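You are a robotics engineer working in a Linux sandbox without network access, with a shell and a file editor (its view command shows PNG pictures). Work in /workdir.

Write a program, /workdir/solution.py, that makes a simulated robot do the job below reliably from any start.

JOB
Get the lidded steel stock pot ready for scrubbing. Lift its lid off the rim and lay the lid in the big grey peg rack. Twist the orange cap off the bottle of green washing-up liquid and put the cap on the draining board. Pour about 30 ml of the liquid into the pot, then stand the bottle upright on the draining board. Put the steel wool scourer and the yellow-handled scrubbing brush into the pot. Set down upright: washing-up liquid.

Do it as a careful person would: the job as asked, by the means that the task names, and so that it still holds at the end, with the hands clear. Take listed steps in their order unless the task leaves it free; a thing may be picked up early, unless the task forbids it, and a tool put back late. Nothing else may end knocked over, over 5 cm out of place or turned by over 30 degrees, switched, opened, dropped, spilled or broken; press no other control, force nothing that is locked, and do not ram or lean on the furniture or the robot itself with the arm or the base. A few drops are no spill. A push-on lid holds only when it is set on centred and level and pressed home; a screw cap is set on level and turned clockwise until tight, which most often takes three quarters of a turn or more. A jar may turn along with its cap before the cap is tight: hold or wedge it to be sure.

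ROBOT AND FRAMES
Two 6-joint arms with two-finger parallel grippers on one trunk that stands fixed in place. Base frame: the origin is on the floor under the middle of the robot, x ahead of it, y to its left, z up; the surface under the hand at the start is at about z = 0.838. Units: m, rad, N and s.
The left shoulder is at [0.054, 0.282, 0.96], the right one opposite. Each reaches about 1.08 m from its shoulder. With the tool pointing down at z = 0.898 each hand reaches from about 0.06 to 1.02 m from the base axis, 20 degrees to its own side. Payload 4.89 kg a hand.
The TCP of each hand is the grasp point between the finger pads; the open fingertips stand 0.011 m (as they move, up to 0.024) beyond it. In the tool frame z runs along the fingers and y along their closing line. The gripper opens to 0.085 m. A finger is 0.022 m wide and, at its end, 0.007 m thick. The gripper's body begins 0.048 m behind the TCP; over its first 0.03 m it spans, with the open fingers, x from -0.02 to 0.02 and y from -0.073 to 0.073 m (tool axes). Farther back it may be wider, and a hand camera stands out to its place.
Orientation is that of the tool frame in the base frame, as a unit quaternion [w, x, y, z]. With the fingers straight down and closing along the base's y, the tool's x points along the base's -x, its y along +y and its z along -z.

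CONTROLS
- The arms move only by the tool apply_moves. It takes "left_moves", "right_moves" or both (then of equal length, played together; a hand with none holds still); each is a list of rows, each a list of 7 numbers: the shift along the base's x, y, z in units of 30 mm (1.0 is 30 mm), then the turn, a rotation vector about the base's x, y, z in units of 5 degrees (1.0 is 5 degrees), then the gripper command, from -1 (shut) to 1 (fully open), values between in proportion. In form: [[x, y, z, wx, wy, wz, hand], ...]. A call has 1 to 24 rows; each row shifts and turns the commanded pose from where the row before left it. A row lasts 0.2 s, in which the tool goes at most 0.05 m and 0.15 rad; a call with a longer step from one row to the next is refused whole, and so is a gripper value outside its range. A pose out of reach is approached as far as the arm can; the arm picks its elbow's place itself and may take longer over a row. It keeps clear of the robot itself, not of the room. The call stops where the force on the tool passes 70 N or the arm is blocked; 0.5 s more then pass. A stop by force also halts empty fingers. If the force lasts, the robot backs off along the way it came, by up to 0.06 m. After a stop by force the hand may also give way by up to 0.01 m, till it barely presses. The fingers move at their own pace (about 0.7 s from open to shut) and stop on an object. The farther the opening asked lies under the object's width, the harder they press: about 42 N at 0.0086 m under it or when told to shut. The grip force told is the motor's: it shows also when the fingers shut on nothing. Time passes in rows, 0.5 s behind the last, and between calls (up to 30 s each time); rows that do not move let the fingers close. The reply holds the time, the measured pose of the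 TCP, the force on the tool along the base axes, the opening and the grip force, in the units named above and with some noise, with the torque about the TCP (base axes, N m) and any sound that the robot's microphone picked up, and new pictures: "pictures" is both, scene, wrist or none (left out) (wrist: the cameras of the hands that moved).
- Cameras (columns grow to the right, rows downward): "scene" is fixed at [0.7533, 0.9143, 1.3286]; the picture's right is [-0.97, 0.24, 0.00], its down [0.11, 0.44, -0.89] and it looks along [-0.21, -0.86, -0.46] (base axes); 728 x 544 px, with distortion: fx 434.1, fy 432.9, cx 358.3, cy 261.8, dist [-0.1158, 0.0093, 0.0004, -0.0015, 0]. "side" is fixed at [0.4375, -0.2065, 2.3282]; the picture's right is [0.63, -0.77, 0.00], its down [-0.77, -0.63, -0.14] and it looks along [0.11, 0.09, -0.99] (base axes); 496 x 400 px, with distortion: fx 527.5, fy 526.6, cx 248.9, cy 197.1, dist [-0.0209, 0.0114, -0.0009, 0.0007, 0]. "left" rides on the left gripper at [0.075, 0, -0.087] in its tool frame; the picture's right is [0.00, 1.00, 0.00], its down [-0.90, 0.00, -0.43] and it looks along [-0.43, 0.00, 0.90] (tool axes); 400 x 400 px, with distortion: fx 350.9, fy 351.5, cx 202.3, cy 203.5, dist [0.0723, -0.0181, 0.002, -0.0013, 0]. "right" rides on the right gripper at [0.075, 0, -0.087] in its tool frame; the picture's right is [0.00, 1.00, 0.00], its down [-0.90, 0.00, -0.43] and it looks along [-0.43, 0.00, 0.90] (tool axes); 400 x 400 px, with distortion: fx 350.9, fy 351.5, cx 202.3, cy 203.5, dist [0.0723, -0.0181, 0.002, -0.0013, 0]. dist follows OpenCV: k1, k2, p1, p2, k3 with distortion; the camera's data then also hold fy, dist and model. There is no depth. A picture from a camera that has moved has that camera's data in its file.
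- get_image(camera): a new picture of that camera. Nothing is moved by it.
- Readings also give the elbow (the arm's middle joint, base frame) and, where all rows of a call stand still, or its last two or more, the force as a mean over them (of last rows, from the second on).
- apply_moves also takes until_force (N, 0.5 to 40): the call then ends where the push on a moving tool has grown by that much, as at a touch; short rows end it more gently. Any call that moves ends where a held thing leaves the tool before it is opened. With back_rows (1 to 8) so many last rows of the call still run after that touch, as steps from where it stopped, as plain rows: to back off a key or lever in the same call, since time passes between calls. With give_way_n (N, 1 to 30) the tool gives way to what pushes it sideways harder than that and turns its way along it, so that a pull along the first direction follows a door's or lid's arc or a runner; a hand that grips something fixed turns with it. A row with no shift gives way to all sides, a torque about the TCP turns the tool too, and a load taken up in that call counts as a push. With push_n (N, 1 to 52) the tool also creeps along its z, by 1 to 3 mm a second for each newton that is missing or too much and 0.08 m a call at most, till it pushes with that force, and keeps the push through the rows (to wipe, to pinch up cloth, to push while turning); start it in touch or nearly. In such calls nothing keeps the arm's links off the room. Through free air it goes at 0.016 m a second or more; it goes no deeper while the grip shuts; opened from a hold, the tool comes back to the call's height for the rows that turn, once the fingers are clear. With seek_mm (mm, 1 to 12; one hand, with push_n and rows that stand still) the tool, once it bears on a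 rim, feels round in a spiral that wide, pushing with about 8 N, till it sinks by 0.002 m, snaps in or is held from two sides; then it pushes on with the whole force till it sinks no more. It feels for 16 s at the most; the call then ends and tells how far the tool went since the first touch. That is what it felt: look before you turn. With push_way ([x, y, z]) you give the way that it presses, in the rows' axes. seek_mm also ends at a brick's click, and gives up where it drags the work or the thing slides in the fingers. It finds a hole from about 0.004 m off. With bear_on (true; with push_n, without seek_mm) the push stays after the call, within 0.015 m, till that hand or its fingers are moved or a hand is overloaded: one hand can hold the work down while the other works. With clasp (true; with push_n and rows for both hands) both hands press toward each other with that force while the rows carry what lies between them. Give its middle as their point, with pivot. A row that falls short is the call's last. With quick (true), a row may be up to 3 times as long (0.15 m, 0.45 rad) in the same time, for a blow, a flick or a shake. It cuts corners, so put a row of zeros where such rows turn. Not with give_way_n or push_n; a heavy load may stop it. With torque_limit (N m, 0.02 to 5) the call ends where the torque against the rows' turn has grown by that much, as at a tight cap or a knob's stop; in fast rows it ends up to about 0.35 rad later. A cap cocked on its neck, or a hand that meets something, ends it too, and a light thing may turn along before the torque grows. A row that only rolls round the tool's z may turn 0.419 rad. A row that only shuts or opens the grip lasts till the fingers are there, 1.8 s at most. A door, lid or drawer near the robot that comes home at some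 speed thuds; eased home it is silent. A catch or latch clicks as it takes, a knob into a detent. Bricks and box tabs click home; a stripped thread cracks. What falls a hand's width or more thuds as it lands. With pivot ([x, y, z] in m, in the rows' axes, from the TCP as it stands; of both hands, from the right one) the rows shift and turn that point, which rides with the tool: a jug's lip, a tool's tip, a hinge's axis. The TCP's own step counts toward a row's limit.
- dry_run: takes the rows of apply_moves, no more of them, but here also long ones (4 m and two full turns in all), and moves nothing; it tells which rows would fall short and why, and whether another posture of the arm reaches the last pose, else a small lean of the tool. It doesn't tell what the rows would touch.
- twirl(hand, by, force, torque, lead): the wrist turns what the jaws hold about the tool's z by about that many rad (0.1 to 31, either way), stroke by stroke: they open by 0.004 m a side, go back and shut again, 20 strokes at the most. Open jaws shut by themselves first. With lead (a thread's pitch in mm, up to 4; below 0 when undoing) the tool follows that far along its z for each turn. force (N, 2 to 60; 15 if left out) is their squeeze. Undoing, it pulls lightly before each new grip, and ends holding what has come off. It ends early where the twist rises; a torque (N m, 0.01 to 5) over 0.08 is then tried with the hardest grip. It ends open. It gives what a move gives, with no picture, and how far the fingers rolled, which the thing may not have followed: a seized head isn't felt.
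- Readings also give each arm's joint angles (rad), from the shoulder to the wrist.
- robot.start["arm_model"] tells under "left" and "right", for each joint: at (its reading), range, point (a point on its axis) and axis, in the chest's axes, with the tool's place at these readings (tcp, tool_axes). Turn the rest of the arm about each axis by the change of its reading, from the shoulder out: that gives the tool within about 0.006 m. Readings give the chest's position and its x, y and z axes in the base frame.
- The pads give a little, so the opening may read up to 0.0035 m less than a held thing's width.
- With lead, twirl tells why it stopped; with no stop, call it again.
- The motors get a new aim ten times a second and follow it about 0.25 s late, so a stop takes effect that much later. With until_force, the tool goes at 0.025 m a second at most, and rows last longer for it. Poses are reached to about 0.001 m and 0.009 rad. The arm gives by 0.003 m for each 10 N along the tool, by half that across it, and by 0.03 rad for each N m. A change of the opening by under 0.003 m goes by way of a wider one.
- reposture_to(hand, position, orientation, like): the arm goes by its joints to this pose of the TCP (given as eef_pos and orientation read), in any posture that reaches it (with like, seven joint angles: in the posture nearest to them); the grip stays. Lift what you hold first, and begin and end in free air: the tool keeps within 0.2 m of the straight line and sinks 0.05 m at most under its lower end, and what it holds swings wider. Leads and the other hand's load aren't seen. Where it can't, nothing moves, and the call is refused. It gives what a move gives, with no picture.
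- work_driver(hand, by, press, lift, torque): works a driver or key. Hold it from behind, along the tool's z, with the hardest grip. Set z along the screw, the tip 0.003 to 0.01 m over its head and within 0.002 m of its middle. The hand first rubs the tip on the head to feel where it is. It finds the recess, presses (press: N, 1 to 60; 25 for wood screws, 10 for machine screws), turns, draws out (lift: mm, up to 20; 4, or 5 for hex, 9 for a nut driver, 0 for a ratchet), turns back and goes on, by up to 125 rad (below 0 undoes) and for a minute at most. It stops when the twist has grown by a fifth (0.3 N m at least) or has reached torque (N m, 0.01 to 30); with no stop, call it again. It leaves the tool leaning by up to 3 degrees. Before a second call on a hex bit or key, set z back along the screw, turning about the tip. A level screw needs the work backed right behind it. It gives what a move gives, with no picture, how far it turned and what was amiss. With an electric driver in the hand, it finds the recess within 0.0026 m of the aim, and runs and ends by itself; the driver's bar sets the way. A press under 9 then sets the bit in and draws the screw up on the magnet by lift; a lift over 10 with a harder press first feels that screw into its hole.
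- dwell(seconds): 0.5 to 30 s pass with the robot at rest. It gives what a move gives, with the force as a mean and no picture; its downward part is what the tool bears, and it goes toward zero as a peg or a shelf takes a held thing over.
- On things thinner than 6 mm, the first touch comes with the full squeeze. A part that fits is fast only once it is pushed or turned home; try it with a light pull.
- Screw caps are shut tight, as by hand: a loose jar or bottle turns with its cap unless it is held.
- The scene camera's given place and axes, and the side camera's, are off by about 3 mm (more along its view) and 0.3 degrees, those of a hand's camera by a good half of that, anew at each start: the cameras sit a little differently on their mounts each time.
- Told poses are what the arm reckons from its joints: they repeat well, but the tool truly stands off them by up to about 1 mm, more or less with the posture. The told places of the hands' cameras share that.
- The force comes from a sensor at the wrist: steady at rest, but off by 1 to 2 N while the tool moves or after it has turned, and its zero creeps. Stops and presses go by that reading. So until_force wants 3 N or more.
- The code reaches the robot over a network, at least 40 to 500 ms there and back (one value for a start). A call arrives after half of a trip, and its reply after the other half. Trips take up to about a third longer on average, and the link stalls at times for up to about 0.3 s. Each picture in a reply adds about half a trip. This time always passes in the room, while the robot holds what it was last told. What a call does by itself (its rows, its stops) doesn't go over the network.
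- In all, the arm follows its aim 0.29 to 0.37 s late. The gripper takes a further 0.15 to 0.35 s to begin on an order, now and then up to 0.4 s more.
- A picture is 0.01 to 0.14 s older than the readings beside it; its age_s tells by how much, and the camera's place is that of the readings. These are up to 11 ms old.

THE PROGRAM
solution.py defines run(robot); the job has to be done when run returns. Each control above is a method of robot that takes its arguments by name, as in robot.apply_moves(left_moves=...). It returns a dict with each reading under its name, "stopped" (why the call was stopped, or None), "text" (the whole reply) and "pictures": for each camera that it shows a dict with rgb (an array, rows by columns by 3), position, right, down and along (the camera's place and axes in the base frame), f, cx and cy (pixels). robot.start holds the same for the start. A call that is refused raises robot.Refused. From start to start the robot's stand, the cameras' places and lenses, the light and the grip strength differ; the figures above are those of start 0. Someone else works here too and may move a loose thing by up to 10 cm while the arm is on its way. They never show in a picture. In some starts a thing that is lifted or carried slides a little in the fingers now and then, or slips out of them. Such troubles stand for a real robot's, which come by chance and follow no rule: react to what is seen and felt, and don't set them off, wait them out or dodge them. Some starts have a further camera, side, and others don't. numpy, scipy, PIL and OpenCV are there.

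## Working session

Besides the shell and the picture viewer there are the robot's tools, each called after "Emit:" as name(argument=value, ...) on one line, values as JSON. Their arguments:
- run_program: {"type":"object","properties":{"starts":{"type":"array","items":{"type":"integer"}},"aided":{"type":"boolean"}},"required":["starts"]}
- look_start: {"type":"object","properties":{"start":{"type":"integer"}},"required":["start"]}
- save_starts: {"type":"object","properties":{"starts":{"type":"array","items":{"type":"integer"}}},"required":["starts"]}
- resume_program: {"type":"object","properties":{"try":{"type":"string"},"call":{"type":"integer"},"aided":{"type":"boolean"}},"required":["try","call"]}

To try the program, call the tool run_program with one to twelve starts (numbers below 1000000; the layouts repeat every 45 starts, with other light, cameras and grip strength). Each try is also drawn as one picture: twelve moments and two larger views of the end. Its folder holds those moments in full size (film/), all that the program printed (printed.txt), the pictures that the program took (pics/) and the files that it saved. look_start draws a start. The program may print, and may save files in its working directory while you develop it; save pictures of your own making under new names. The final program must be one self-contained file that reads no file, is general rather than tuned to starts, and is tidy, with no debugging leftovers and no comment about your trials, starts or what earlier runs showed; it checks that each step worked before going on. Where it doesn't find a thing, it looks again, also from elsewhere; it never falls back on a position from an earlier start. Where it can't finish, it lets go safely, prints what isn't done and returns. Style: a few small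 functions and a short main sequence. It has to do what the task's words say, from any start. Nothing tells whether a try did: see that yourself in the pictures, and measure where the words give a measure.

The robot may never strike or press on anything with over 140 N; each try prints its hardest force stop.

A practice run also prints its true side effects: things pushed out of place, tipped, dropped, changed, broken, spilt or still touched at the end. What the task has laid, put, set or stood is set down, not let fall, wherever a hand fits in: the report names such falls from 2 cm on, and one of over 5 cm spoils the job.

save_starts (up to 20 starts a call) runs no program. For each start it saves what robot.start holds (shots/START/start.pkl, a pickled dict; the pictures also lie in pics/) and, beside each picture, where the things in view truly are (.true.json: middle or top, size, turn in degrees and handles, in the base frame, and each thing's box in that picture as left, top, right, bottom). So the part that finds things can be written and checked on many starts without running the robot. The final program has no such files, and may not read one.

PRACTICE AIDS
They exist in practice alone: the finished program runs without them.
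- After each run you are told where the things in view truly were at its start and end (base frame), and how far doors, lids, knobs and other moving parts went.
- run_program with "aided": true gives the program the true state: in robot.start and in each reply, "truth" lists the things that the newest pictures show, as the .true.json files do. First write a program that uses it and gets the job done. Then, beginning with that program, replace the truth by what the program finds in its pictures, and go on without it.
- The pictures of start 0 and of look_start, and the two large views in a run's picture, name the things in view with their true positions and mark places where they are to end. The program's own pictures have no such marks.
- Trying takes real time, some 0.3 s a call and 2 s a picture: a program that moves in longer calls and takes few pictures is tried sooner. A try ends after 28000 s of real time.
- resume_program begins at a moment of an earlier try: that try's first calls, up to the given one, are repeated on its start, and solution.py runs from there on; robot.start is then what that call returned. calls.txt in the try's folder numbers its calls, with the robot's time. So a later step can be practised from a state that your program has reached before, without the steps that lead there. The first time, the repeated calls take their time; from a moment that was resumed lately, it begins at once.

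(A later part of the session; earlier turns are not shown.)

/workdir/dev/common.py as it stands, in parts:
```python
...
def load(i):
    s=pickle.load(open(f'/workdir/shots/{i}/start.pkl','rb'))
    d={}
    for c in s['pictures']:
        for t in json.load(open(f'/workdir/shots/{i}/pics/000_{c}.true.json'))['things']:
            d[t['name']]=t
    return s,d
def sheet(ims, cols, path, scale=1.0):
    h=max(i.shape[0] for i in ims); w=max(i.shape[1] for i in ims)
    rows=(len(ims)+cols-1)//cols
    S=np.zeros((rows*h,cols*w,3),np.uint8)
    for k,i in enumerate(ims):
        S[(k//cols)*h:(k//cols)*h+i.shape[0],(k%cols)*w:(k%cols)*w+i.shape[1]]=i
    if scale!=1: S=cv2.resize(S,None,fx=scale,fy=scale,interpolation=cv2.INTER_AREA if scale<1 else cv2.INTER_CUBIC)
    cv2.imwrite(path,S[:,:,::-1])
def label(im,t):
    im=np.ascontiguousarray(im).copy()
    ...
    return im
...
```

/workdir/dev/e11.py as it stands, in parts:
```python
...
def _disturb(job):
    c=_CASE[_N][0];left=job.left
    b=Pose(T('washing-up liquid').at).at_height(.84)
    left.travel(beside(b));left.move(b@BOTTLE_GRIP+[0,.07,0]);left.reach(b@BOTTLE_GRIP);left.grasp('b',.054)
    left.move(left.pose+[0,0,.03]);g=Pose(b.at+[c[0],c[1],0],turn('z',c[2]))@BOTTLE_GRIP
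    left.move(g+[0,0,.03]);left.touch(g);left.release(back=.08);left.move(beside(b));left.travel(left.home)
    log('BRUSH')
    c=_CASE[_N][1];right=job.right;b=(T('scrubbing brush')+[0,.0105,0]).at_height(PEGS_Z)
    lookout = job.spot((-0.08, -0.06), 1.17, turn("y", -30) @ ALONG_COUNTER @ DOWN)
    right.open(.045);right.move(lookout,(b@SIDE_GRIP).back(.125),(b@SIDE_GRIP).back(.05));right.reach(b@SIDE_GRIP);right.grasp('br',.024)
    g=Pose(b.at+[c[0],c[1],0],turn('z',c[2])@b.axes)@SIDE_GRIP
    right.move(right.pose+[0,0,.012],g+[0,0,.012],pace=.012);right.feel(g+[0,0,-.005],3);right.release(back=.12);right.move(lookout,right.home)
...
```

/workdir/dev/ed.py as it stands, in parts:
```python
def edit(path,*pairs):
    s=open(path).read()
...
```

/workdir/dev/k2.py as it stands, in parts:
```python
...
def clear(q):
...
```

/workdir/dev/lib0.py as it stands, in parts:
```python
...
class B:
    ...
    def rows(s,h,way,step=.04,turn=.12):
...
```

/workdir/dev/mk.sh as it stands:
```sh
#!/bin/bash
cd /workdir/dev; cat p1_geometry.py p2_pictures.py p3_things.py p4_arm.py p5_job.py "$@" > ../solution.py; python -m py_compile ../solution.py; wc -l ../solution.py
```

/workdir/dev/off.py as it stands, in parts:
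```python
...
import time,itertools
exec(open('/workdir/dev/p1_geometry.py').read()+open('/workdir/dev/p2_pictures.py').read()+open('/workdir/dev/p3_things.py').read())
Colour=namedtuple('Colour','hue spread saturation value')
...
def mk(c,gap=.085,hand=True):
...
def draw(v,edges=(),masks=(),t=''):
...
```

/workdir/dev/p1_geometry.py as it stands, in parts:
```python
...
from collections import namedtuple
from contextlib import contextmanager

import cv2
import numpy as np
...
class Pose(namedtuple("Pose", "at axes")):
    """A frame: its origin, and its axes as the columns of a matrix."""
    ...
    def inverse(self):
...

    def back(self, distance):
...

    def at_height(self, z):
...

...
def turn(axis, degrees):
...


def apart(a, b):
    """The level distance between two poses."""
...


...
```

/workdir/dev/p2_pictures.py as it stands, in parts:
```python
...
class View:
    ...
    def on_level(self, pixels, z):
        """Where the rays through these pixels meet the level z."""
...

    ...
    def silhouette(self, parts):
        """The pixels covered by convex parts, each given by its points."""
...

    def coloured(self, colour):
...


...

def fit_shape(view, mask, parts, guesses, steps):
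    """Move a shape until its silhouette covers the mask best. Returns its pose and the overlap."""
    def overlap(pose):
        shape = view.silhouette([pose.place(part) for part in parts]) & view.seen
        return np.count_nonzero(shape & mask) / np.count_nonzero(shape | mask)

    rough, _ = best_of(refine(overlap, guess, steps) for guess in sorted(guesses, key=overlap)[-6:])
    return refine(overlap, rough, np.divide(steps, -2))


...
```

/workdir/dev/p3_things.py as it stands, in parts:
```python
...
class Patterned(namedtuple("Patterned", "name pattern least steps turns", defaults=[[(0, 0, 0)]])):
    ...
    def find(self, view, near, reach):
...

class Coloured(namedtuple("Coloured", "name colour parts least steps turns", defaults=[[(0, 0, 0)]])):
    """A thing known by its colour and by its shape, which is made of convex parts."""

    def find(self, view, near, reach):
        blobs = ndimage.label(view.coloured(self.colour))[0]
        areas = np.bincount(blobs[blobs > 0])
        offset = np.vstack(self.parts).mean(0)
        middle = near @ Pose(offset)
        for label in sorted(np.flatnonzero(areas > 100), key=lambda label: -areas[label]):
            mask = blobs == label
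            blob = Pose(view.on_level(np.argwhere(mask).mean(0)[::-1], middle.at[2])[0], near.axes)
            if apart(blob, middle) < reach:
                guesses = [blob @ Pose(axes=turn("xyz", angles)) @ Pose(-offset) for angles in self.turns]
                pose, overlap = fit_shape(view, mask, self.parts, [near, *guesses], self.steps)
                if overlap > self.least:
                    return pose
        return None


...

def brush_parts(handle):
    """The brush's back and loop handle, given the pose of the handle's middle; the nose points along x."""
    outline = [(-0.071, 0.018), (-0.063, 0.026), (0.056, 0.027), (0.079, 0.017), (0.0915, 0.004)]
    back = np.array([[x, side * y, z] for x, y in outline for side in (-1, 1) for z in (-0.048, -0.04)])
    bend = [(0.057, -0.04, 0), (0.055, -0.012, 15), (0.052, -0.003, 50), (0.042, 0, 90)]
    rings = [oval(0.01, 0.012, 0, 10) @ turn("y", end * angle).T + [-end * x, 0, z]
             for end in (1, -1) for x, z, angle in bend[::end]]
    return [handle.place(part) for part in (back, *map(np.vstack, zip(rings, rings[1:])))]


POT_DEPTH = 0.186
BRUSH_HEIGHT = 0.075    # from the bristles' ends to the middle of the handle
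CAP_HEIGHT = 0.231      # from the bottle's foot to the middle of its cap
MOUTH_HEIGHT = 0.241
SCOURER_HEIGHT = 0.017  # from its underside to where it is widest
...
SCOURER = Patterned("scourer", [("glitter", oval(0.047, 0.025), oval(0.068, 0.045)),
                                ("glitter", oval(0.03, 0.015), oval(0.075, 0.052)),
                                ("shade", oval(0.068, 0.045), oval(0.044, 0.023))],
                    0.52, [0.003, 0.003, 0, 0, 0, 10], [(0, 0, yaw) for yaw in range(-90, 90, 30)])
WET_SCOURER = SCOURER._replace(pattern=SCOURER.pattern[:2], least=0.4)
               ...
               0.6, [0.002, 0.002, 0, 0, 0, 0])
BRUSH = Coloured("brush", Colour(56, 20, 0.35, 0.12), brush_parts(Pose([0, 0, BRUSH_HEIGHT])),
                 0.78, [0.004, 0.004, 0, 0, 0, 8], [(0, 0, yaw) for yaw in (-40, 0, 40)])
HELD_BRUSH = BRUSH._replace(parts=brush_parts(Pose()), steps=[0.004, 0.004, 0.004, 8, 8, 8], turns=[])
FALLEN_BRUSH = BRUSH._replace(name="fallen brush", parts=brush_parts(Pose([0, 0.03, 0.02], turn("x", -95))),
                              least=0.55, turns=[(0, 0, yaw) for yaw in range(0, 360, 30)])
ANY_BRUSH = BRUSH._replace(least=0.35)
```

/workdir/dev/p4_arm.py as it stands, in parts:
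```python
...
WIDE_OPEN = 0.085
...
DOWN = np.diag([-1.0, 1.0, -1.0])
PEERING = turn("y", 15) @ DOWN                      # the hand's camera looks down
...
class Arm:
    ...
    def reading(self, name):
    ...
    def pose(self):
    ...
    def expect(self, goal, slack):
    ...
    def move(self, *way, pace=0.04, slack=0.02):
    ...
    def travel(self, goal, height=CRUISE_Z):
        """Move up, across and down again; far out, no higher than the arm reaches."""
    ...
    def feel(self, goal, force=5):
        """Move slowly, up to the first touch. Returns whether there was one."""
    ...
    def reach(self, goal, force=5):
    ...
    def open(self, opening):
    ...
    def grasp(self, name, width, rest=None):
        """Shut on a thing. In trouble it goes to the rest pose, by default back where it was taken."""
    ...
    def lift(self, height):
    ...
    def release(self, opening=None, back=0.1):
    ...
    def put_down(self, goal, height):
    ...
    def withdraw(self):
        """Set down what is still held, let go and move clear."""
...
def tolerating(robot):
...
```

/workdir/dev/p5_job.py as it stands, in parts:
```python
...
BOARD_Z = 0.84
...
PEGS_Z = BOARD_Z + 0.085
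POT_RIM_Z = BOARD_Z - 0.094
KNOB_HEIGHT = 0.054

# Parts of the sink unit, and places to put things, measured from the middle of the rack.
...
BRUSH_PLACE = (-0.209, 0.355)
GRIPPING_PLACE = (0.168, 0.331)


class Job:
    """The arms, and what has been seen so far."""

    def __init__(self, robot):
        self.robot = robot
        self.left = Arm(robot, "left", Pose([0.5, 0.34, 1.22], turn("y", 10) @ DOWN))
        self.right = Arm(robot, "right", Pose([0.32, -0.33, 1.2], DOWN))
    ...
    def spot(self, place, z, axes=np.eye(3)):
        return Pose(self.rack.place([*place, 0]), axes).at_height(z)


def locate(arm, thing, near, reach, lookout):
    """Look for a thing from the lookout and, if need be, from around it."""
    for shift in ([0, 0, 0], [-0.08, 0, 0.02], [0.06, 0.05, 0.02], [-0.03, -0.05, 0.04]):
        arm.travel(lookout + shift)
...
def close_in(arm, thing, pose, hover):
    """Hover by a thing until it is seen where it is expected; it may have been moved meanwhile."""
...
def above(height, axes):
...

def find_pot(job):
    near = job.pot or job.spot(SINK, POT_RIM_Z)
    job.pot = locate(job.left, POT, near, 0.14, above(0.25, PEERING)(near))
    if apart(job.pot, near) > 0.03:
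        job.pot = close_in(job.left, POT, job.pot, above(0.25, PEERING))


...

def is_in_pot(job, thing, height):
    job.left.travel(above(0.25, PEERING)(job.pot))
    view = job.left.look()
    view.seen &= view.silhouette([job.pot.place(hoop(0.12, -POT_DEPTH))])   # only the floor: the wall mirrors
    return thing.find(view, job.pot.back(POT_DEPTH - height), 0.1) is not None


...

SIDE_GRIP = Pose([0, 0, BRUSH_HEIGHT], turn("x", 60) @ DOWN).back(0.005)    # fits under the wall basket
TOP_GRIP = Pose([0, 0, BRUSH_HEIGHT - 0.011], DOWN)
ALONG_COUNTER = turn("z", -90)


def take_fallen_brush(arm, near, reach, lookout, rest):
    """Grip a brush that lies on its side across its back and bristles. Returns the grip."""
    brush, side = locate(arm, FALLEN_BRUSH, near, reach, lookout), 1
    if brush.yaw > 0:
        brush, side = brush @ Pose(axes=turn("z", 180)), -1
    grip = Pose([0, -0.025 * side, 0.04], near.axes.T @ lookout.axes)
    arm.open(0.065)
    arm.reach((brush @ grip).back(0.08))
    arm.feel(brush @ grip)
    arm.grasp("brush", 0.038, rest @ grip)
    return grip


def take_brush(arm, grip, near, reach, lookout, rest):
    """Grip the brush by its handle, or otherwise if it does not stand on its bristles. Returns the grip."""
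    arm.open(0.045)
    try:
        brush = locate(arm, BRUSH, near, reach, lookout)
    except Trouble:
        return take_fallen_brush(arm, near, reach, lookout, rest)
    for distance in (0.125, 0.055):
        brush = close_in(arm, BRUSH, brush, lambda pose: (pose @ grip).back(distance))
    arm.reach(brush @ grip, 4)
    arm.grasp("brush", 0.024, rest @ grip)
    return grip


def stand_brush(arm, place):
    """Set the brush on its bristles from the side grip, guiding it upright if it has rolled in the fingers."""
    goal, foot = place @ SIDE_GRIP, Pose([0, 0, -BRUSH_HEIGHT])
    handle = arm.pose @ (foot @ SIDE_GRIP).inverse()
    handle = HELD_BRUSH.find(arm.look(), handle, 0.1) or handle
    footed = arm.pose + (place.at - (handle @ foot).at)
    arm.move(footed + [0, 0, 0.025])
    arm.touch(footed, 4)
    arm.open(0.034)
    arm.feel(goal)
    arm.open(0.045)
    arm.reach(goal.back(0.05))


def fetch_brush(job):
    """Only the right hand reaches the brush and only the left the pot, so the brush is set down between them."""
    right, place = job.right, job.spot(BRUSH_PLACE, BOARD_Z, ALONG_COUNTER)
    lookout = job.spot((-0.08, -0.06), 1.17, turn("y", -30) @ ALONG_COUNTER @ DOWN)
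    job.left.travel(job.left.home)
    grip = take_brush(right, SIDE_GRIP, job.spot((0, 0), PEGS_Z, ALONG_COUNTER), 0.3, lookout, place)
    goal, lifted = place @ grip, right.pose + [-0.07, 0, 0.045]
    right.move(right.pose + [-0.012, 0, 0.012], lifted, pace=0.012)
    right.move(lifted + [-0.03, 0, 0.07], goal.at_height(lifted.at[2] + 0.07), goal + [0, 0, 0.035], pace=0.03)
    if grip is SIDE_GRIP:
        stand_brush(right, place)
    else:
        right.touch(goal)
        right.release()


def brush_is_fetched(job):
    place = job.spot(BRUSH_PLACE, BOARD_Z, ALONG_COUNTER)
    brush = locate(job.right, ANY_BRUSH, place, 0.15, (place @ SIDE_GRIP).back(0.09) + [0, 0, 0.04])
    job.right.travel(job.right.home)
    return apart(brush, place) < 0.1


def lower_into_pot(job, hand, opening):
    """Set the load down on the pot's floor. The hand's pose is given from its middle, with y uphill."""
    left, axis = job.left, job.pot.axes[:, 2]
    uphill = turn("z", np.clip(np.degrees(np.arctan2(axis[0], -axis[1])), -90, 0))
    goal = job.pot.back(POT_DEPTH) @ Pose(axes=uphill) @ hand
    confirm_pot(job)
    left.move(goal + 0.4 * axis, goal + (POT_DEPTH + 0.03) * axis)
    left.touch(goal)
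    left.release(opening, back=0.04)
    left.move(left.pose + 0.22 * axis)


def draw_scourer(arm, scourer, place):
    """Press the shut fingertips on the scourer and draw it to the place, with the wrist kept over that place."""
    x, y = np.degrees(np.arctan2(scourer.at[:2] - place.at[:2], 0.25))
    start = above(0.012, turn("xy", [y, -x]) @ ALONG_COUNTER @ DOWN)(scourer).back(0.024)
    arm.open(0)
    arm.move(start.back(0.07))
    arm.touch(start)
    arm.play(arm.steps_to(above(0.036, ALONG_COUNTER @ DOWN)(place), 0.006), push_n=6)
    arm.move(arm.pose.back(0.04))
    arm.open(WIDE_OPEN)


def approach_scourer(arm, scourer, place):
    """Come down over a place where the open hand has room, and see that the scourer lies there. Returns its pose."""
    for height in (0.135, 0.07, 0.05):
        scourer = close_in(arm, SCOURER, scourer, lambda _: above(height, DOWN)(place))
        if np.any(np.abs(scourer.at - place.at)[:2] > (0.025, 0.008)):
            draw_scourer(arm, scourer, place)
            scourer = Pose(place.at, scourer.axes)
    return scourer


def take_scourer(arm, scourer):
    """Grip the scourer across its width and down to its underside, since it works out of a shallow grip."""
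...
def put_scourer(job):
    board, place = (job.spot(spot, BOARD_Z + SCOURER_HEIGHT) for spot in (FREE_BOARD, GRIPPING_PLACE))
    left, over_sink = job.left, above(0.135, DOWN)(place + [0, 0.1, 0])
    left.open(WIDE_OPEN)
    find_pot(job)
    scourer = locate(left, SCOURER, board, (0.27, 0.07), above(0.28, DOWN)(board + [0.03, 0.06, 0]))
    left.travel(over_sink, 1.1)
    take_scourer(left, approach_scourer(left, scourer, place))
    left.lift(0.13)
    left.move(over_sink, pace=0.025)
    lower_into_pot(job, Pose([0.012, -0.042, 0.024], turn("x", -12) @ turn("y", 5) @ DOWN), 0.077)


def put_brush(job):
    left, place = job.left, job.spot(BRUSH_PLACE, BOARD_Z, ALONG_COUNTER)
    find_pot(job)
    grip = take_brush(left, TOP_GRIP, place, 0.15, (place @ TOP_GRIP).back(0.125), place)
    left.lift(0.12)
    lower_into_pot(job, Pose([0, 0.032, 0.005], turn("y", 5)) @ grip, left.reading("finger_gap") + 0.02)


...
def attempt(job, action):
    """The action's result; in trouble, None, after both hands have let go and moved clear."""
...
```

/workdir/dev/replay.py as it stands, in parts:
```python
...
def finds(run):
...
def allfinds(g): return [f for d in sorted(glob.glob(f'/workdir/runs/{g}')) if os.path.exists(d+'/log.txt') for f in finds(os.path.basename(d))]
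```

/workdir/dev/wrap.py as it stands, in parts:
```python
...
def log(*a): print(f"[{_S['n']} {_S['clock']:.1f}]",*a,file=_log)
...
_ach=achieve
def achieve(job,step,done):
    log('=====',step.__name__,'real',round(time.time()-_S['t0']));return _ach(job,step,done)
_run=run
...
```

View /tmp/sheet.png

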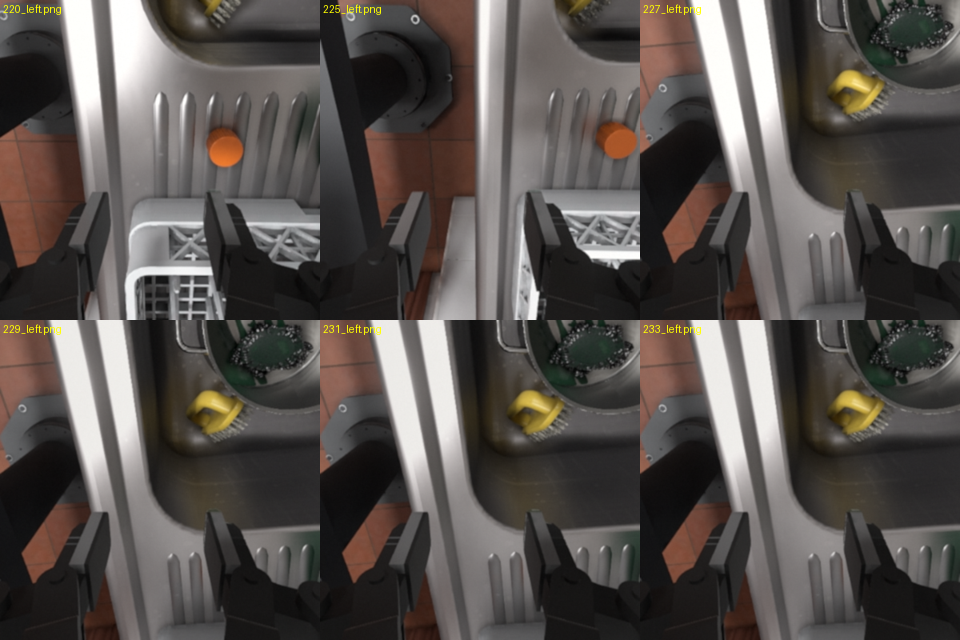

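```bash
cd /workdir/dev; mkdir -p v2; cp p?_*.py v2/; cat ed.py; python - <<'E'
from ed import edit
edit('p3_things.py',
('''                guesses = [blob @ Pose(axes=turn("xyz", angles)) @ Pose(-offset) for angles in self.turns]
''','''                turned = [blob @ Pose(axes=turn("xyz", angles)) @ Pose(-offset) for angles in self.turns]
                guesses = [guess.at_height(near.at[2]) for guess in turned]
'''),
('''BRUSH_HEIGHT = 0.075    # from the bristles' ends to the middle of the handle
''','''BRUSH_HEIGHT = 0.075    # from the bristles' ends to the middle of the handle
BACK_HEIGHT = 0.031     # the middle of the brush's back, whether it stands or lies on its side
'''),
('''FALLEN_BRUSH = BRUSH._replace(name="fallen brush", parts=brush_parts(Pose([0, 0.03, 0.02], turn("x", -95))),
                              least=0.55, turns=[(0, 0, yaw) for yaw in range(0, 360, 30)])
ANY_BRUSH = BRUSH._replace(least=0.35)
''','''LOOSE_BRUSH = Coloured("brush", BRUSH.colour, brush_parts(Pose([0, 0, BRUSH_HEIGHT - BACK_HEIGHT])), 0.5,
                       [0.004, 0.004, 0, 6, 6, 8],
                       [(roll, 0, yaw) for roll in (-100, 0, 100) for yaw in range(0, 360, 30)])
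ANY_BRUSH = LOOSE_BRUSH._replace(least=0.3)
'''))
edit('p5_job.py',
('''POT_RIM_Z = BOARD_Z - 0.094
''','''POT_RIM_Z = BOARD_Z - 0.094
SINK_Z = BOARD_Z - 0.292
'''),
('''GRIPPING_PLACE = (0.168, 0.331)
''','''GRIPPING_PLACE = (0.168, 0.331)
POT_ASIDE = (0.04, 0.75)

# Where an upright hand has room: the middle, and how far it extends from there.
Room = namedtuple("Room", "middle extent")
RACK_ROOM = Room((-0.06, 0), (0.08, 0.3))
BOARD_ROOM = Room(BRUSH_PLACE, (0.1, 0.1))
SINK_ROOM = Room((0.076, 0.506), (0.13, 0.01))
'''),
('''        return Pose(self.rack.place([*place, 0]), axes).at_height(z)
''','''        return Pose(self.rack.place([*place, 0]), axes).at_height(z)

    def nearest_in(self, room, pose):
        offset = self.rack.inverse().place(pose.at)[:2] - room.middle
        return self.spot(room.middle + np.clip(offset, np.negative(room.extent), room.extent), pose.at[2])
'''),
('''def find_pot(job):''','''def leaning(pose, place):
    """The turn that keeps the wrist over a place while the fingers are at the pose."""
    x, y = np.degrees(np.arctan2(pose.at[:2] - place.at[:2], 0.25))
    return turn("xy", [y, -x])


def find_pot(job):'''))
s=open('p5_job.py').read()
a=s.index('SIDE_GRIP = Pose');b=s.index('def stand_brush')
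s=s[:a]+'''SIDE_GRIP = Pose([0, 0, BRUSH_HEIGHT], turn("x", 60) @ DOWN).back(0.005)    # fits under the wall basket
ALONG_COUNTER = turn("z", -90)


def take_brush_from_side(arm, brush, rest):
    """Grip the handle of the brush that stands on its bristles. Returns the grip."""
    for distance in (0.125, 0.055):
        brush = close_in(arm, BRUSH, brush, lambda pose: (pose @ SIDE_GRIP).back(distance))
    arm.reach(brush @ SIDE_GRIP, 4)
    arm.grasp("brush", 0.024, rest @ SIDE_GRIP)
    return SIDE_GRIP


def take_brush_from_above(job, arm, room, z, lookout):
    """Grip the brush by its handle or, if it lies on its side, across its back and bristles. Returns the grip."""
    brush = locate(arm, LOOSE_BRUSH, job.spot(room.middle, z + BACK_HEIGHT), max(room.extent) + 0.15, lookout)
    height, width, opening = (0.033, 0.024, 0.045) if brush.tilt < 45 else (-0.015, 0.042, 0.068)
    facing = 180 * (brush.axes[:, 0] @ arm.pose.axes[:, 0] > 0)

    def hand(pose):
        held = pose @ Pose([0, 0, height])
        return Pose(held.at, leaning(held, job.nearest_in(room, held)) @ turn("z", pose.yaw + facing) @ DOWN)

    arm.open(opening)
    for distance in (0.125, 0.055):
        brush = close_in(arm, LOOSE_BRUSH._replace(turns=[(0, 0, 0)]), brush, lambda pose: hand(pose).back(distance))
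    if arm.feel(hand(brush), 4):
        arm.expect(hand(brush), 0.015)
        arm.move(arm.pose.back(0.006))
    grip = Pose(brush.at, turn("z", brush.yaw + facing)).at_height(z).inverse() @ arm.pose
    arm.grasp("brush", width, job.spot(BRUSH_PLACE, BOARD_Z, ALONG_COUNTER) @ grip)
    return grip


'''+s[b:]
open('p5_job.py','w').write(s)
edit('p5_job.py',
('''    grip = take_brush(right, SIDE_GRIP, job.spot((0, 0), PEGS_Z, ALONG_COUNTER), 0.3, lookout, place)
''','''    right.open(0.045)
    try:
        brush = locate(right, BRUSH, job.spot((0, 0), PEGS_Z, ALONG_COUNTER), 0.3, lookout)
    except Trouble:
        grip = take_brush_from_above(job, right, RACK_ROOM, PEGS_Z, lookout)
    else:
        grip = take_brush_from_side(right, brush, place)
'''),
('''    brush = locate(job.right, ANY_BRUSH, place, 0.15, (place @ SIDE_GRIP).back(0.09) + [0, 0, 0.04])
''','''    lookout = (place @ SIDE_GRIP).back(0.09) + [0, 0, 0.04]
    brush = locate(job.right, ANY_BRUSH, place + [0, 0, BACK_HEIGHT], 0.15, lookout)
'''),
('''The hand's pose is given from its middle, with y uphill."""''','''The hand's pose is given from its middle, with x uphill."""'''),
('''np.clip(np.degrees(np.arctan2(axis[0], -axis[1])), -90, 0))''','''np.clip(np.degrees(np.arctan2(-axis[1], -axis[0])), -60, 60))'''),
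('''    x, y = np.degrees(np.arctan2(scourer.at[:2] - place.at[:2], 0.25))
    start = above(0.012, turn("xy", [y, -x]) @ ALONG_COUNTER @ DOWN)(scourer).back(0.024)
''','''    start = above(0.012, leaning(scourer, place) @ ALONG_COUNTER @ DOWN)(scourer).back(0.024)
'''),
('def approach_scourer(arm, scourer, place):','def approach_scourer(arm, thing, scourer, place):'),
('close_in(arm, SCOURER, scourer, lambda _','close_in(arm, thing, scourer, lambda _'),
('approach_scourer(left, scourer, place))','approach_scourer(left, SCOURER, scourer, place))'),
('''Pose([0.012, -0.042, 0.024], turn("x", -12) @ turn("y", 5) @ DOWN), 0.077)''','''Pose([0.046, 0, 0.022], turn("y", 3) @ DOWN), 0.08)     # clear of the puddle'''),
('''    left, place = job.left, job.spot(BRUSH_PLACE, BOARD_Z, ALONG_COUNTER)
    find_pot(job)
    grip = take_brush(left, TOP_GRIP, place, 0.15, (place @ TOP_GRIP).back(0.125), place)
    left.lift(0.12)
    lower_into_pot(job, Pose([0, 0.032, 0.005], turn("y", 5)) @ grip, left.reading("finger_gap") + 0.02)
''','''    left, lookout = job.left, job.spot(BRUSH_PLACE, BOARD_Z + 0.19, ALONG_COUNTER @ DOWN)
    find_pot(job)
    grip = take_brush_from_above(job, left, BOARD_ROOM, BOARD_Z, lookout)
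    left.lift(0.12)
    place = Pose([-0.043, 0, 0.005], turn("xy", [5, 7]) @ ALONG_COUNTER)
    lower_into_pot(job, place @ grip, left.reading("finger_gap") + 0.02)


# ---------------------------------------------------------------- what has slipped into the sink

RIM_GRIP = Pose(axes=turn("z", -33)) @ Pose([0, -0.118, -0.006], DOWN)


def slide_pot(job, goal):
    """Grip the pot's rim and slide the pot over the sink's floor. Returns whether it is seen at the goal."""
    find_pot(job)
    left, grip, way = job.left, job.pot @ RIM_GRIP, goal.at - job.pot.at
    left.open(0.035)
    left.move(grip.back(0.05))
    left.reach(grip)
    left.open(0)
    left.move(grip.back(0.008), grip.back(0.008) + way, grip + way, pace=0.008)
    left.release(0.035)
    job.pot += way
    find_pot(job)
    return apart(job.pot, goal) < 0.02


def over_sink(job):
    return job.spot(SINK_ROOM.middle, 1.0, ALONG_COUNTER @ PEERING) + [-0.05, -0.05, 0]


def fish_out_scourer(job):
    left, floor = job.left, job.spot(SINK_ROOM.middle, SINK_Z + SCOURER_HEIGHT)
    left.open(WIDE_OPEN)
    scourer = locate(left, WET_SCOURER, floor, (0.27, 0.09), over_sink(job))
    take_scourer(left, approach_scourer(left, WET_SCOURER, scourer, job.nearest_in(SINK_ROOM, scourer)))
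    left.put_down(job.spot(GRIPPING_PLACE, BOARD_Z + 0.02, DOWN), 0.98)
    left.release()
    left.move(left.pose + [0, 0.12, 0.03])


def fish_out_brush(job):
    left = job.left
    take_brush_from_above(job, left, SINK_ROOM, SINK_Z, over_sink(job))
    left.move(left.pose.back(0.12), pace=0.015)
    left.put_down(left.load.rest, 1.0)
    left.release()


def recover(job, thing, fish_out):
    """If the thing lies beside the pot, bring it back to the board; the pot makes way meanwhile."""
    locate(job.left, thing, job.spot(SINK_ROOM.middle, SINK_Z + 0.025), 0.28, over_sink(job))
    place = job.pot
    attempt(job, lambda _: slide_pot(job, job.spot(POT_ASIDE, POT_RIM_Z)) and fish_out(job))
    if not any(attempt(job, lambda _: slide_pot(job, place)) for _ in range(4)):
        print("Not done: slide the pot back to its place")
'''))
E
sed -n '/^STEPS/,$p' p5_job.py
```

```text
def edit(path,*pairs):
    s=open(path).read()
    for a,b in pairs:
        assert s.count(a)==1,(s.count(a),a)
        s=s.replace(a,b)
    open(path,'w').write(s)
STEPS = [
    ("find the rack", find_rack, lambda job: job.rack is not None),
    ("lay the lid in the rack", lay_lid, lid_is_in_rack),
    ("twist the cap off and put it on the draining board", remove_cap, cap_is_on_board),
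    ("pour the liquid and stand the bottle on the draining board", pour, dose_is_poured),
    ("bring the brush within reach", fetch_brush, brush_is_fetched),
    ("put the scourer into the pot", put_scourer, lambda job: is_in_pot(job, WET_SCOURER, SCOURER_HEIGHT)),
    ("put the brush into the pot", put_brush, lambda job: is_in_pot(job, ANY_BRUSH, 0)),
]


def attempt(job, action):
    """The action's result; in trouble, None, after both hands have let go and moved clear."""
    with tolerating(job.robot):
        return action(job)
    for arm in (job.right, job.left):
        with tolerating(job.robot):
            arm.withdraw()
    return None


def achieve(job, step, is_done):
    """Try a step a few times, until it is seen to have worked."""
    for _ in range(6):
        attempt(job, step)
        if attempt(job, is_done):
            return True
    return False


def run(robot):
    job = Job(robot)
    for index, (_, step, is_done) in enumerate(STEPS):
        if not achieve(job, step, is_done):
            print("Not done:", "; ".join(name for name, _, _ in STEPS[index:]))
            return
    print("The pot is ready for scrubbing.")
```

```bash
cd /workdir/dev; python - <<'E'
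from ed import edit
s=open('p5_job.py').read()
a=s.index('def recover(job')
s=s[:a]+'''def recover(job, thing, fish_out):
    """If the thing lies beside the pot, bring it back to the board; the pot makes way meanwhile."""
    locate(job.left, thing, job.spot(SINK_ROOM.middle, SINK_Z + 0.025), 0.28, over_sink(job))
    place = job.pot
    if attempt(job, slide_pot, job.spot(POT_ASIDE, POT_RIM_Z)):
        attempt(job, fish_out)
    if not any(attempt(job, slide_pot, place) for _ in range(4)):
        print("Not done: slide the pot back to its place")


def recover_scourer(job):
    recover(job, WET_SCOURER, fish_out_scourer)


def recover_brush(job):
    recover(job, ANY_BRUSH, fish_out_brush)


# ---------------------------------------------------------------- the job

Step = namedtuple("Step", "name do is_done remedy", defaults=[None])
STEPS = [
    Step("find the rack", find_rack, lambda job: job.rack is not None),
    Step("lay the lid in the rack", lay_lid, lid_is_in_rack),
    Step("twist the cap off and put it on the draining board", remove_cap, cap_is_on_board),
    Step("pour the liquid and stand the bottle on the draining board", pour, dose_is_poured),
    Step("bring the brush within reach", fetch_brush, brush_is_fetched, recover_brush),
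    Step("put the scourer into the pot", put_scourer, lambda job: is_in_pot(job, WET_SCOURER), recover_scourer),
    Step("put the brush into the pot", put_brush, lambda job: is_in_pot(job, ANY_BRUSH), recover_brush),
]


def attempt(job, action, *details):
    """The action's result; in trouble, None, after both hands have let go and moved clear."""
    with tolerating(job.robot):
        return action(job, *details)
    for arm in (job.right, job.left):
        with tolerating(job.robot):
            arm.withdraw()
    return None


def achieve(job, step):
    """Try a step a few times, until it is seen to have worked."""
    for _ in range(6):
        attempt(job, step.do)
        if attempt(job, step.is_done):
            return True
        if step.remedy:
            attempt(job, step.remedy)
    return False


def run(robot):
    job = Job(robot)
    for index, step in enumerate(STEPS):
        if not achieve(job, step):
            print("Not done:", "; ".join(rest.name for rest in STEPS[index:]))
            return
    print("The pot is ready for scrubbing.")
'''
open('p5_job.py','w').write(s)
edit('p5_job.py',('def is_in_pot(job, thing, height):','def is_in_pot(job, thing):'),('job.pot.back(POT_DEPTH - height), 0.1)','job.pot.back(POT_DEPTH - 0.02), 0.1)'),
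('''    left, over_sink = job.left, above(0.135, DOWN)(place + [0, 0.1, 0])''','''    left, clear = job.left, above(0.135, DOWN)(place + [0, 0.1, 0])'''),
('left.travel(over_sink, 1.1)','left.travel(clear, 1.1)'),('left.move(over_sink, pace','left.move(clear, pace'))
edit('wrap.py',('''def achieve(job,step,done):
    log('=====',step.__name__,'real',round(time.time()-_S['t0']));return _ach(job,step,done)''','''def achieve(job,step):
    log('=====',step.do.__name__,'real',round(time.time()-_S['t0']));return _ach(job,step)
_att=attempt
def attempt(job,action,*a):
    log('---',action.__name__);r=_att(job,action,*a);return r'''))
E
cat > t26.py <<'E'
from replay import *
import collections
F=[f for f in allfinds('01[2345]*')+allfinds('021*') if 'brush' in f['name']]
seen=set();rows=[]
for f in F:
    if f['file'] in seen or 'scrubbing brush' not in f['W'] or f['m']<0: continue
    seen.add(f['file']);c,yaw,tilt=f['W']['scrubbing brush']
    z=.84 if c[2]<.9 and c[2]>.8 and c[1]>-.05 else .925 if c[2]>.87 else .56
    if f['cam']=='r' and z==.925 and tilt<30: continue
    if f['cam']=='r' and abs(f['pose'].at[2]-z)>.001: continue
    rows.append((f,z))
print(len(rows))
def one(a):
    f,z=a;c,yaw,tilt=f['W']['scrubbing brush'];v=mk(pic(f['file']),f['gap']);near=Pose([c[0]+.03,c[1]-.03,z+BACK_HEIGHT])
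    t=time.process_time();p=LOOSE_BRUSH._replace(least=.1).find(v,near,.25);t=time.process_time()-t
    if p is None: return f"{f['run']} {f['n']} none"
    m=v.coloured(BRUSH.colour);s=v.silhouette([p.place(q) for q in LOOSE_BRUSH.parts])&v.seen
    lab=ndimage.label(m)[0];m=lab==np.bincount(lab[s&m]).argmax()
    e=(p.place([.0105,0,.011])-c)*1e3
    return f"{z} {f['cam']} {f['run']} {f['n']} m {(s&m).sum()/(s|m).sum():.2f} e {e.round()} yaw {(p.yaw-yaw+180)%360-180:.0f} tilt {p.tilt:.0f}/{tilt:.0f} cpu {t:.1f}"
from multiprocessing import Pool
open('/tmp/t26.txt','w').write('\n'.join(sorted(Pool(8).map(one,rows))))
E
nproc; OMP_NUM_THREADS=1 timeout 550 python t26.py; wc -l /tmp/t26.txt; awk 'NR%5==0' /tmp/t26.txt | cut -c1-100 | head -90
```

```text
2
315
314 /tmp/t26.txt
0.56 l 012_start2 193 m 0.69 e [ -5. -49.  17.] yaw -160 tilt 51/106 cpu 0.6
0.56 l 012_start2 247 m 0.54 e [-23.  -7.  23.] yaw 3 tilt 28/106 cpu 0.6
0.56 l 012_start8 169 m 0.93 e [ 7. -4. -2.] yaw 2 tilt 11/3 cpu 0.5
0.56 l 013_start9 247 m 0.93 e [ 3. -1. -1.] yaw 0 tilt 9/3 cpu 0.5
0.56 l 015_start110 175 m 0.93 e [ 3. -1. -1.] yaw 1 tilt 7/3 cpu 0.5
0.56 l 015_start115 175 m 0.91 e [  2.  -1. -20.] yaw -0 tilt 157/3 cpu 0.5
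0.56 l 021_start4 209 m 0.31 e [-66. 122.   2.] yaw 71 tilt 48/3 cpu 0.8
0.84 l 012_start11 158 m 0.95 e [0. 4. 2.] yaw -1 tilt 10/0 cpu 0.8
0.84 l 012_start2 151 m 0.92 e [-0.  4.  1.] yaw -2 tilt 14/0 cpu 0.6
0.84 l 012_start8 154 m 0.93 e [-2. -2.  1.] yaw 1 tilt 7/1 cpu 0.8
0.84 l 013_start10 154 m 0.89 e [  3.  22. -10.] yaw 177 tilt 43/1 cpu 0.6
0.84 l 013_start2 150 m 0.93 e [1. 4. 1.] yaw -2 tilt 13/1 cpu 0.8
0.84 l 013_start9 188 m 0.92 e [ 3. -0. -0.] yaw 1 tilt 5/1 cpu 0.7
0.84 l 014_start1 168 m 0.93 e [1. 2. 0.] yaw 1 tilt 5/0 cpu 0.6
0.84 l 014_start13 159 m 0.92 e [-0.  3. -0.] yaw -0 tilt 17/1 cpu 0.6
0.84 l 014_start8 166 m 0.93 e [-1. -3.  1.] yaw 0 tilt 6/1 cpu 0.7
0.84 l 015_start111 159 m 0.92 e [ 0. 23. -9.] yaw 179 tilt 41/0 cpu 0.6
0.84 l 015_start113 158 m 0.92 e [-2.  0. -4.] yaw -1 tilt 19/10 cpu 0.6
0.84 l 015_start113 205 m 0.93 e [-1.  2.  1.] yaw -1 tilt 8/3 cpu 0.8
0.84 l 015_start115 159 m 0.94 e [ 5. 22. -8.] yaw -180 tilt 37/0 cpu 0.7
0.84 l 015_start117 188 m 0.93 e [ 2. 21. -9.] yaw 179 tilt 40/0 cpu 0.7
0.84 l 015_start118 199 m 0.92 e [ 5. 24. -9.] yaw -179 tilt 42/4 cpu 0.6
0.84 l 021_start14 192 m 0.93 e [-1.  3.  1.] yaw -0 tilt 4/1 cpu 0.6
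0.84 l 021_start9 191 m 0.92 e [ 4. 21. -9.] yaw 180 tilt 40/1 cpu 0.5
0.84 r 013_start12 112 m 0.97 e [ 2.  1. -0.] yaw -3 tilt 1/0 cpu 0.8
0.84 r 014_start13 121 m 0.97 e [-3. -1.  0.] yaw -3 tilt 1/1 cpu 0.7
0.84 r 015_start113 117 m 0.92 e [ 6. -1. -4.] yaw 2 tilt 10/10 cpu 0.6
0.84 r 015_start118 117 m 0.97 e [-2.  1.  1.] yaw -6 tilt 4/4 cpu 0.9
0.925 r 013_start13 118 m 0.70 e [-28.  25.  46.] yaw 175 tilt 25/138 cpu 0.6
0.925 r 013_start13 128 m 0.69 e [-1. 31. 44.] yaw 166 tilt 31/138 cpu 0.7
0.925 r 013_start13 169 m 0.67 e [-16.  25.  44.] yaw 172 tilt 30/138 cpu 0.8
0.925 r 013_start13 73 m 0.69 e [-28.  24.  46.] yaw 175 tilt 25/138 cpu 0.6
0.925 r 013_start13 83 m 0.68 e [-1. 31. 44.] yaw 165 tilt 32/138 cpu 0.8
0.925 r 013_start3 111 m 0.64 e [-34.  20.  45.] yaw 1 tilt 33/180 cpu 0.7
0.925 r 013_start3 156 m 0.65 e [-36.  18.  44.] yaw 2 tilt 42/180 cpu 0.7
0.925 r 013_start3 201 m 0.66 e [-36.  21.  45.] yaw -3 tilt 41/180 cpu 0.6
0.925 r 013_start8 109 m 0.88 e [-12.  11.   6.] yaw 179 tilt 97/91 cpu 0.4
0.925 r 013_start8 153 m 0.88 e [-13.  12.   6.] yaw 179 tilt 97/90 cpu 0.5
0.925 r 013_start8 65 m 0.86 e [-9.  8.  5.] yaw 180 tilt 97/92 cpu 0.6
0.925 r 021_start3 136 m 0.61 e [-41.   8.  75.] yaw 22 tilt 59/94 cpu 0.7
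0.925 r 021_start3 173 m 0.59 e [-50.  25.  84.] yaw -132 tilt 74/94 cpu 0.5
0.925 r 021_start3 183 m 0.63 e [-22.  18.  76.] yaw 16 tilt 53/94 cpu 0.8
0.925 r 021_start3 229 m 0.63 e [-47.  39.  87.] yaw -3 tilt 24/94 cpu 0.6
0.925 r 021_start3 275 m 0.62 e [-47.  27.  88.] yaw -140 tilt 58/94 cpu 0.6
0.925 r 021_start3 285 m 0.56 e [-52.  12.  75.] yaw 38 tilt 58/94 cpu 0.5
0.925 r 021_start3 331 m 0.63 e [-22.  18.  76.] yaw 16 tilt 53/94 cpu 0.8
0.925 r 021_start3 341 m 0.63 e [-46.  41.  85.] yaw -3 tilt 39/94 cpu 0.5
0.925 r 021_start3 387 m 0.61 e [-39.   9.  74.] yaw 24 tilt 61/94 cpu 0.7
0.925 r 021_start5 128 m 0.59 e [ 6. 19. 14.] yaw 136 tilt 51/103 cpu 0.5
0.925 r 021_start5 173 m 0.71 e [15. 18. 11.] yaw 153 tilt 66/88 cpu 0.6
0.925 r 021_start5 218 m 0.56 e [-12.  11.  18.] yaw 174 tilt 58/102 cpu 0.6
0.925 r 021_start5 263 m 0.60 e [-5. 16. 21.] yaw -34 tilt 65/95 cpu 0.6
0.925 r 021_start5 308 m 0.55 e [-10.   9.  22.] yaw 175 tilt 32/103 cpu 0.6
0.925 r 021_start5 353 m 0.66 e [-3. 13. 20.] yaw -33 tilt 66/88 cpu 0.5
0.925 r 021_start6 120 m 0.56 e [ 4.  9. 17.] yaw 27 tilt 60/108 cpu 0.9
0.925 r 021_start6 130 m 0.70 e [13.  3. 30.] yaw 4 tilt 5/108 cpu 0.7
0.925 r 021_start6 175 m 0.69 e [ 7.  8. 18.] yaw 19 tilt 53/106 cpu 0.6
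0.925 r 021_start6 220 m 0.72 e [10. -3. 31.] yaw -6 tilt 32/105 cpu 0.6
0.925 r 021_start6 265 m 0.68 e [ 8.  8. 16.] yaw 23 tilt 57/104 cpu 0.7
0.925 r 021_start6 275 m 0.58 e [ 3.  6. 16.] yaw 26 tilt 61/104 cpu 0.6
0.925 r 021_start6 320 m 0.70 e [ 6.  0. 16.] yaw 19 tilt 60/103 cpu 0.6
0.925 r 021_start6 365 m 0.61 e [ 7.  7. 14.] yaw 30 tilt 64/99 cpu 0.6
0.925 r 021_start6 375 m 0.71 e [11. 10. 16.] yaw 14 tilt 51/99 cpu 0.5
```

```bash
cd /workdir/dev; python - <<'E'
from ed import edit
edit('p2_pictures.py',
('''def fit_shape(view, mask, parts, guesses, steps):
    """Move a shape until its silhouette covers the mask best. Returns its pose and the overlap."""
    def overlap(pose):
        shape = view.silhouette([pose.place(part) for part in parts]) & view.seen
''','''def fit_shape(mask, silhouette, guesses, steps):
    """Move a shape until its silhouette covers the mask best. Returns its pose and the overlap."""
    def overlap(pose):
        shape = silhouette(pose)
'''))
edit('p3_things.py',
('''"name colour parts least steps turns", defaults=[[(0, 0, 0)]])):
    """A thing known by its colour and by its shape, which is made of convex parts."""
''','''"name colour parts least steps turns under", defaults=[[(0, 0, 0)], []])):
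    """A thing known by its colour and its shape, made of convex parts; other parts under it hide it from below."""

    def silhouette(self, view, pose):
        eye = pose.inverse().place(view.pose.at)
        hidden = view.silhouette([pose.place(part) for part in self.under if eye[2] < part[:, 2].max()])
        return view.silhouette([pose.place(part) for part in self.parts]) & view.seen & ~hidden
'''),
('''            blob = Pose(view.on_level(np.argwhere(mask).mean(0)[::-1], middle.at[2])[0], near.axes)
''','''            blob = Pose(view.on_level(np.argwhere(mask).mean(0)[::-1], middle.at[2])[0], turn("z", near.yaw))
'''),
('fit_shape(view, mask, self.parts, [near, *guesses], self.steps)','fit_shape(mask, partial(self.silhouette, view), [near, *guesses], self.steps)'),
('''def brush_parts(handle):
    """The brush's back and loop handle, given the pose of the handle's middle; the nose points along x."""
    outline = [(-0.071, 0.018), (-0.063, 0.026), (0.056, 0.027), (0.079, 0.017), (0.0915, 0.004)]
    back = np.array([[x, side * y, z] for x, y in outline for side in (-1, 1) for z in (-0.048, -0.04)])
''','''def brush_slab(low, high):
    outline = [(-0.071, 0.018), (-0.063, 0.026), (0.056, 0.027), (0.079, 0.017), (0.0915, 0.004)]
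    return np.array([[x, side * y, z] for x, y in outline for side in (-1, 1) for z in (low, high)])


def brush_parts(height):
    """The brush's back and loop handle, given the height of the handle's middle; the nose points along x."""
'''),
('''    return [handle.place(part) for part in (back, *map(np.vstack, zip(rings, rings[1:])))]''','''    return [part + [0, 0, height] for part in (brush_slab(-0.048, -0.04), *map(np.vstack, zip(rings, rings[1:])))]'''),
('brush_parts(Pose([0, 0, BRUSH_HEIGHT]))','brush_parts(BRUSH_HEIGHT)'),
('brush_parts(Pose())','brush_parts(0)'),
('''brush_parts(Pose([0, 0, BRUSH_HEIGHT - BACK_HEIGHT])), 0.5,
                       [0.004, 0.004, 0, 6, 6, 8],
                       [(roll, 0, yaw) for roll in (-100, 0, 100) for yaw in range(0, 360, 30)])''','''brush_parts(BRUSH_HEIGHT - BACK_HEIGHT), 0.6, BRUSH.steps,
                       [(roll, 0, yaw) for roll in (-100, 0, 100) for yaw in range(0, 360, 30)],
                       [brush_slab(-BACK_HEIGHT, -0.006)])'''))
edit('p1_geometry.py',('from contextlib import contextmanager\n','from contextlib import contextmanager\nfrom functools import partial\n'))
edit('p5_job.py',('''    brush = locate(arm, LOOSE_BRUSH, job.spot(room.middle, z + BACK_HEIGHT), max(room.extent) + 0.15, lookout)
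    height, width, opening = (0.033, 0.024, 0.045) if brush.tilt < 45 else (-0.015, 0.042, 0.068)
    facing = 180 * (brush.axes[:, 0] @ arm.pose.axes[:, 0] > 0)

    def hand(pose):
        held = pose @ Pose([0, 0, height])
        return Pose(held.at, leaning(held, job.nearest_in(room, held)) @ turn("z", pose.yaw + facing) @ DOWN)

    arm.open(opening)
    for distance in (0.125, 0.055):
        brush = close_in(arm, LOOSE_BRUSH._replace(turns=[(0, 0, 0)]), brush, lambda pose: hand(pose).back(distance))
''','''    def footing(pose):
        return Pose(pose.at, turn("z", pose.yaw + 180 * (pose.axes[:, 0] @ arm.pose.axes[:, 0] > 0))).at_height(z)

    def hand(pose):
        held = pose @ Pose([0, 0, 0.033 if pose.tilt < 45 else -0.015])
        return Pose(held.at, leaning(held, job.nearest_in(room, held)) @ footing(pose).axes @ DOWN)

    brush = locate(arm, LOOSE_BRUSH, job.spot(room.middle, z + BACK_HEIGHT), max(room.extent) + 0.15, lookout)
    for distance in (0.125, 0.055):
        width = 0.024 if brush.tilt < 45 else 0.044
        arm.open(width + 0.022)
        brush = close_in(arm, LOOSE_BRUSH, brush, lambda pose: hand(pose).back(distance))
'''),
('''    grip = Pose(brush.at, turn("z", brush.yaw + facing)).at_height(z).inverse() @ arm.pose''','''    grip = footing(brush).inverse() @ arm.pose'''))
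edit('t26.py',('s=v.silhouette([p.place(q) for q in LOOSE_BRUSH.parts])&v.seen','s=LOOSE_BRUSH.silhouette(v,p)'))
E
OMP_NUM_THREADS=1 timeout 550 python t26.py; python - <<'E'
import re,numpy as np,collections
G=collections.defaultdict(list)
for l in open('/tmp/t26.txt'):
    m=re.match(r'(\S+) (\w) (\S+) (\d+) m (\S+) e \[(.*)\] yaw (\S+) tilt (\d+)/(\d+)',l)
    if not m: print(l.strip());continue
    e=np.array(m[6].split(),float);k=(m[1],m[2],m[3] if int(m[9])>30 else 'standing')
    G[k].append((float(m[5]),np.hypot(*e[:2]),abs(float(m[7])),abs(int(m[8])-int(m[9]))))
    if k[2]=='standing' and (np.hypot(*e[:2])>8 or abs(float(m[7]))>8): print(l.strip())
for k,v in G.items():
    v=np.array(v);print(k,len(v),'m',v[:,0].min(),np.median(v[:,0]),v[:,0].max(),'e',np.percentile(v[:,1],[50,90]).round(),'yaw',np.percentile(v[:,2],[50,90]).round(),'tilt',np.percentile(v[:,3],[50,90]).round())
E
```

```text
315
0.56 l 013_start10 172 m 0.55 e [-99.  53.  -1.] yaw 47 tilt 0/3 cpu 0.3
0.56 l 021_start4 209 m 0.30 e [-90. 102. -14.] yaw -92 tilt 100/3 cpu 0.5
0.56 l 021_start9 209 m 0.35 e [-150.    7.   -1.] yaw -26 tilt 0/3 cpu 0.5
('0.56', 'l', 'standing') 27 m 0.3 0.93 0.94 e [ 2. 49.] yaw [ 1. 12.] tilt [3. 3.]
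('0.56', 'l', '012_start2') 9 m 0.53 0.59 0.67 e [19. 55.] yaw [ 6. 22.] tilt [106. 106.]
('0.84', 'l', 'standing') 86 m 0.87 0.92 0.94 e [2. 4.] yaw [0. 1.] tilt [1. 4.]
('0.84', 'r', 'standing') 21 m 0.86 0.96 0.97 e [2. 4.] yaw [3. 3.] tilt [1. 1.]
('0.925', 'r', '013_start13') 22 m 0.53 0.57 0.58 e [30. 42.] yaw [179. 180.] tilt [138. 138.]
('0.925', 'r', '013_start3') 15 m 0.47 0.61 0.63 e [64. 71.] yaw [150. 170.] tilt [ 80. 180.]
('0.925', 'r', '013_start8') 15 m 0.65 0.75 0.82 e [18. 30.] yaw [178. 179.] tilt [ 9. 10.]
('0.925', 'r', '021_start3') 48 m 0.42 0.45499999999999996 0.62 e [52. 57.] yaw [ 7. 13.] tilt [94. 94.]
('0.925', 'r', '021_start5') 30 m 0.49 0.54 0.62 e [ 6. 12.] yaw [ 11. 176.] tilt [ 88. 103.]
('0.925', 'r', '021_start6') 42 m 0.48 0.65 0.71 e [11. 15.] yaw [ 8. 17.] tilt [  7. 105.]
```

```bash
cd /workdir/dev; cat > t27.py <<'E'
from replay import *
ims=[]
for run,ns in (('021_start6',(118,122)),('021_start5',(128,134)),('013_start8',(65,)),('012_start2',(193,)),('021_start4',(209,)),('021_start9',(209,))):
  for f in finds(run):
    if f['n'] in ns and 'brush' in f['name']:
        c,yaw,tilt=f['W']['scrubbing brush'];z=.925 if c[2]>.8 else .55;v=mk(pic(f['file']),f['gap']);near=Pose([c[0],c[1],z+BACK_HEIGHT])
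        p=LOOSE_BRUSH._replace(least=.1).find(v,near,.25)
        ims.append(draw(v,masks=[v.coloured(BRUSH.colour),LOOSE_BRUSH.silhouette(v,p)],t=f'{run} {p.tilt:.0f}'))
cv2.imwrite('/tmp/sheet.png',np.vstack([np.hstack(ims[:4]),np.hstack(ims[4:8])])[...,::-1])
E
python t27.py
```

```text
(no output)
```

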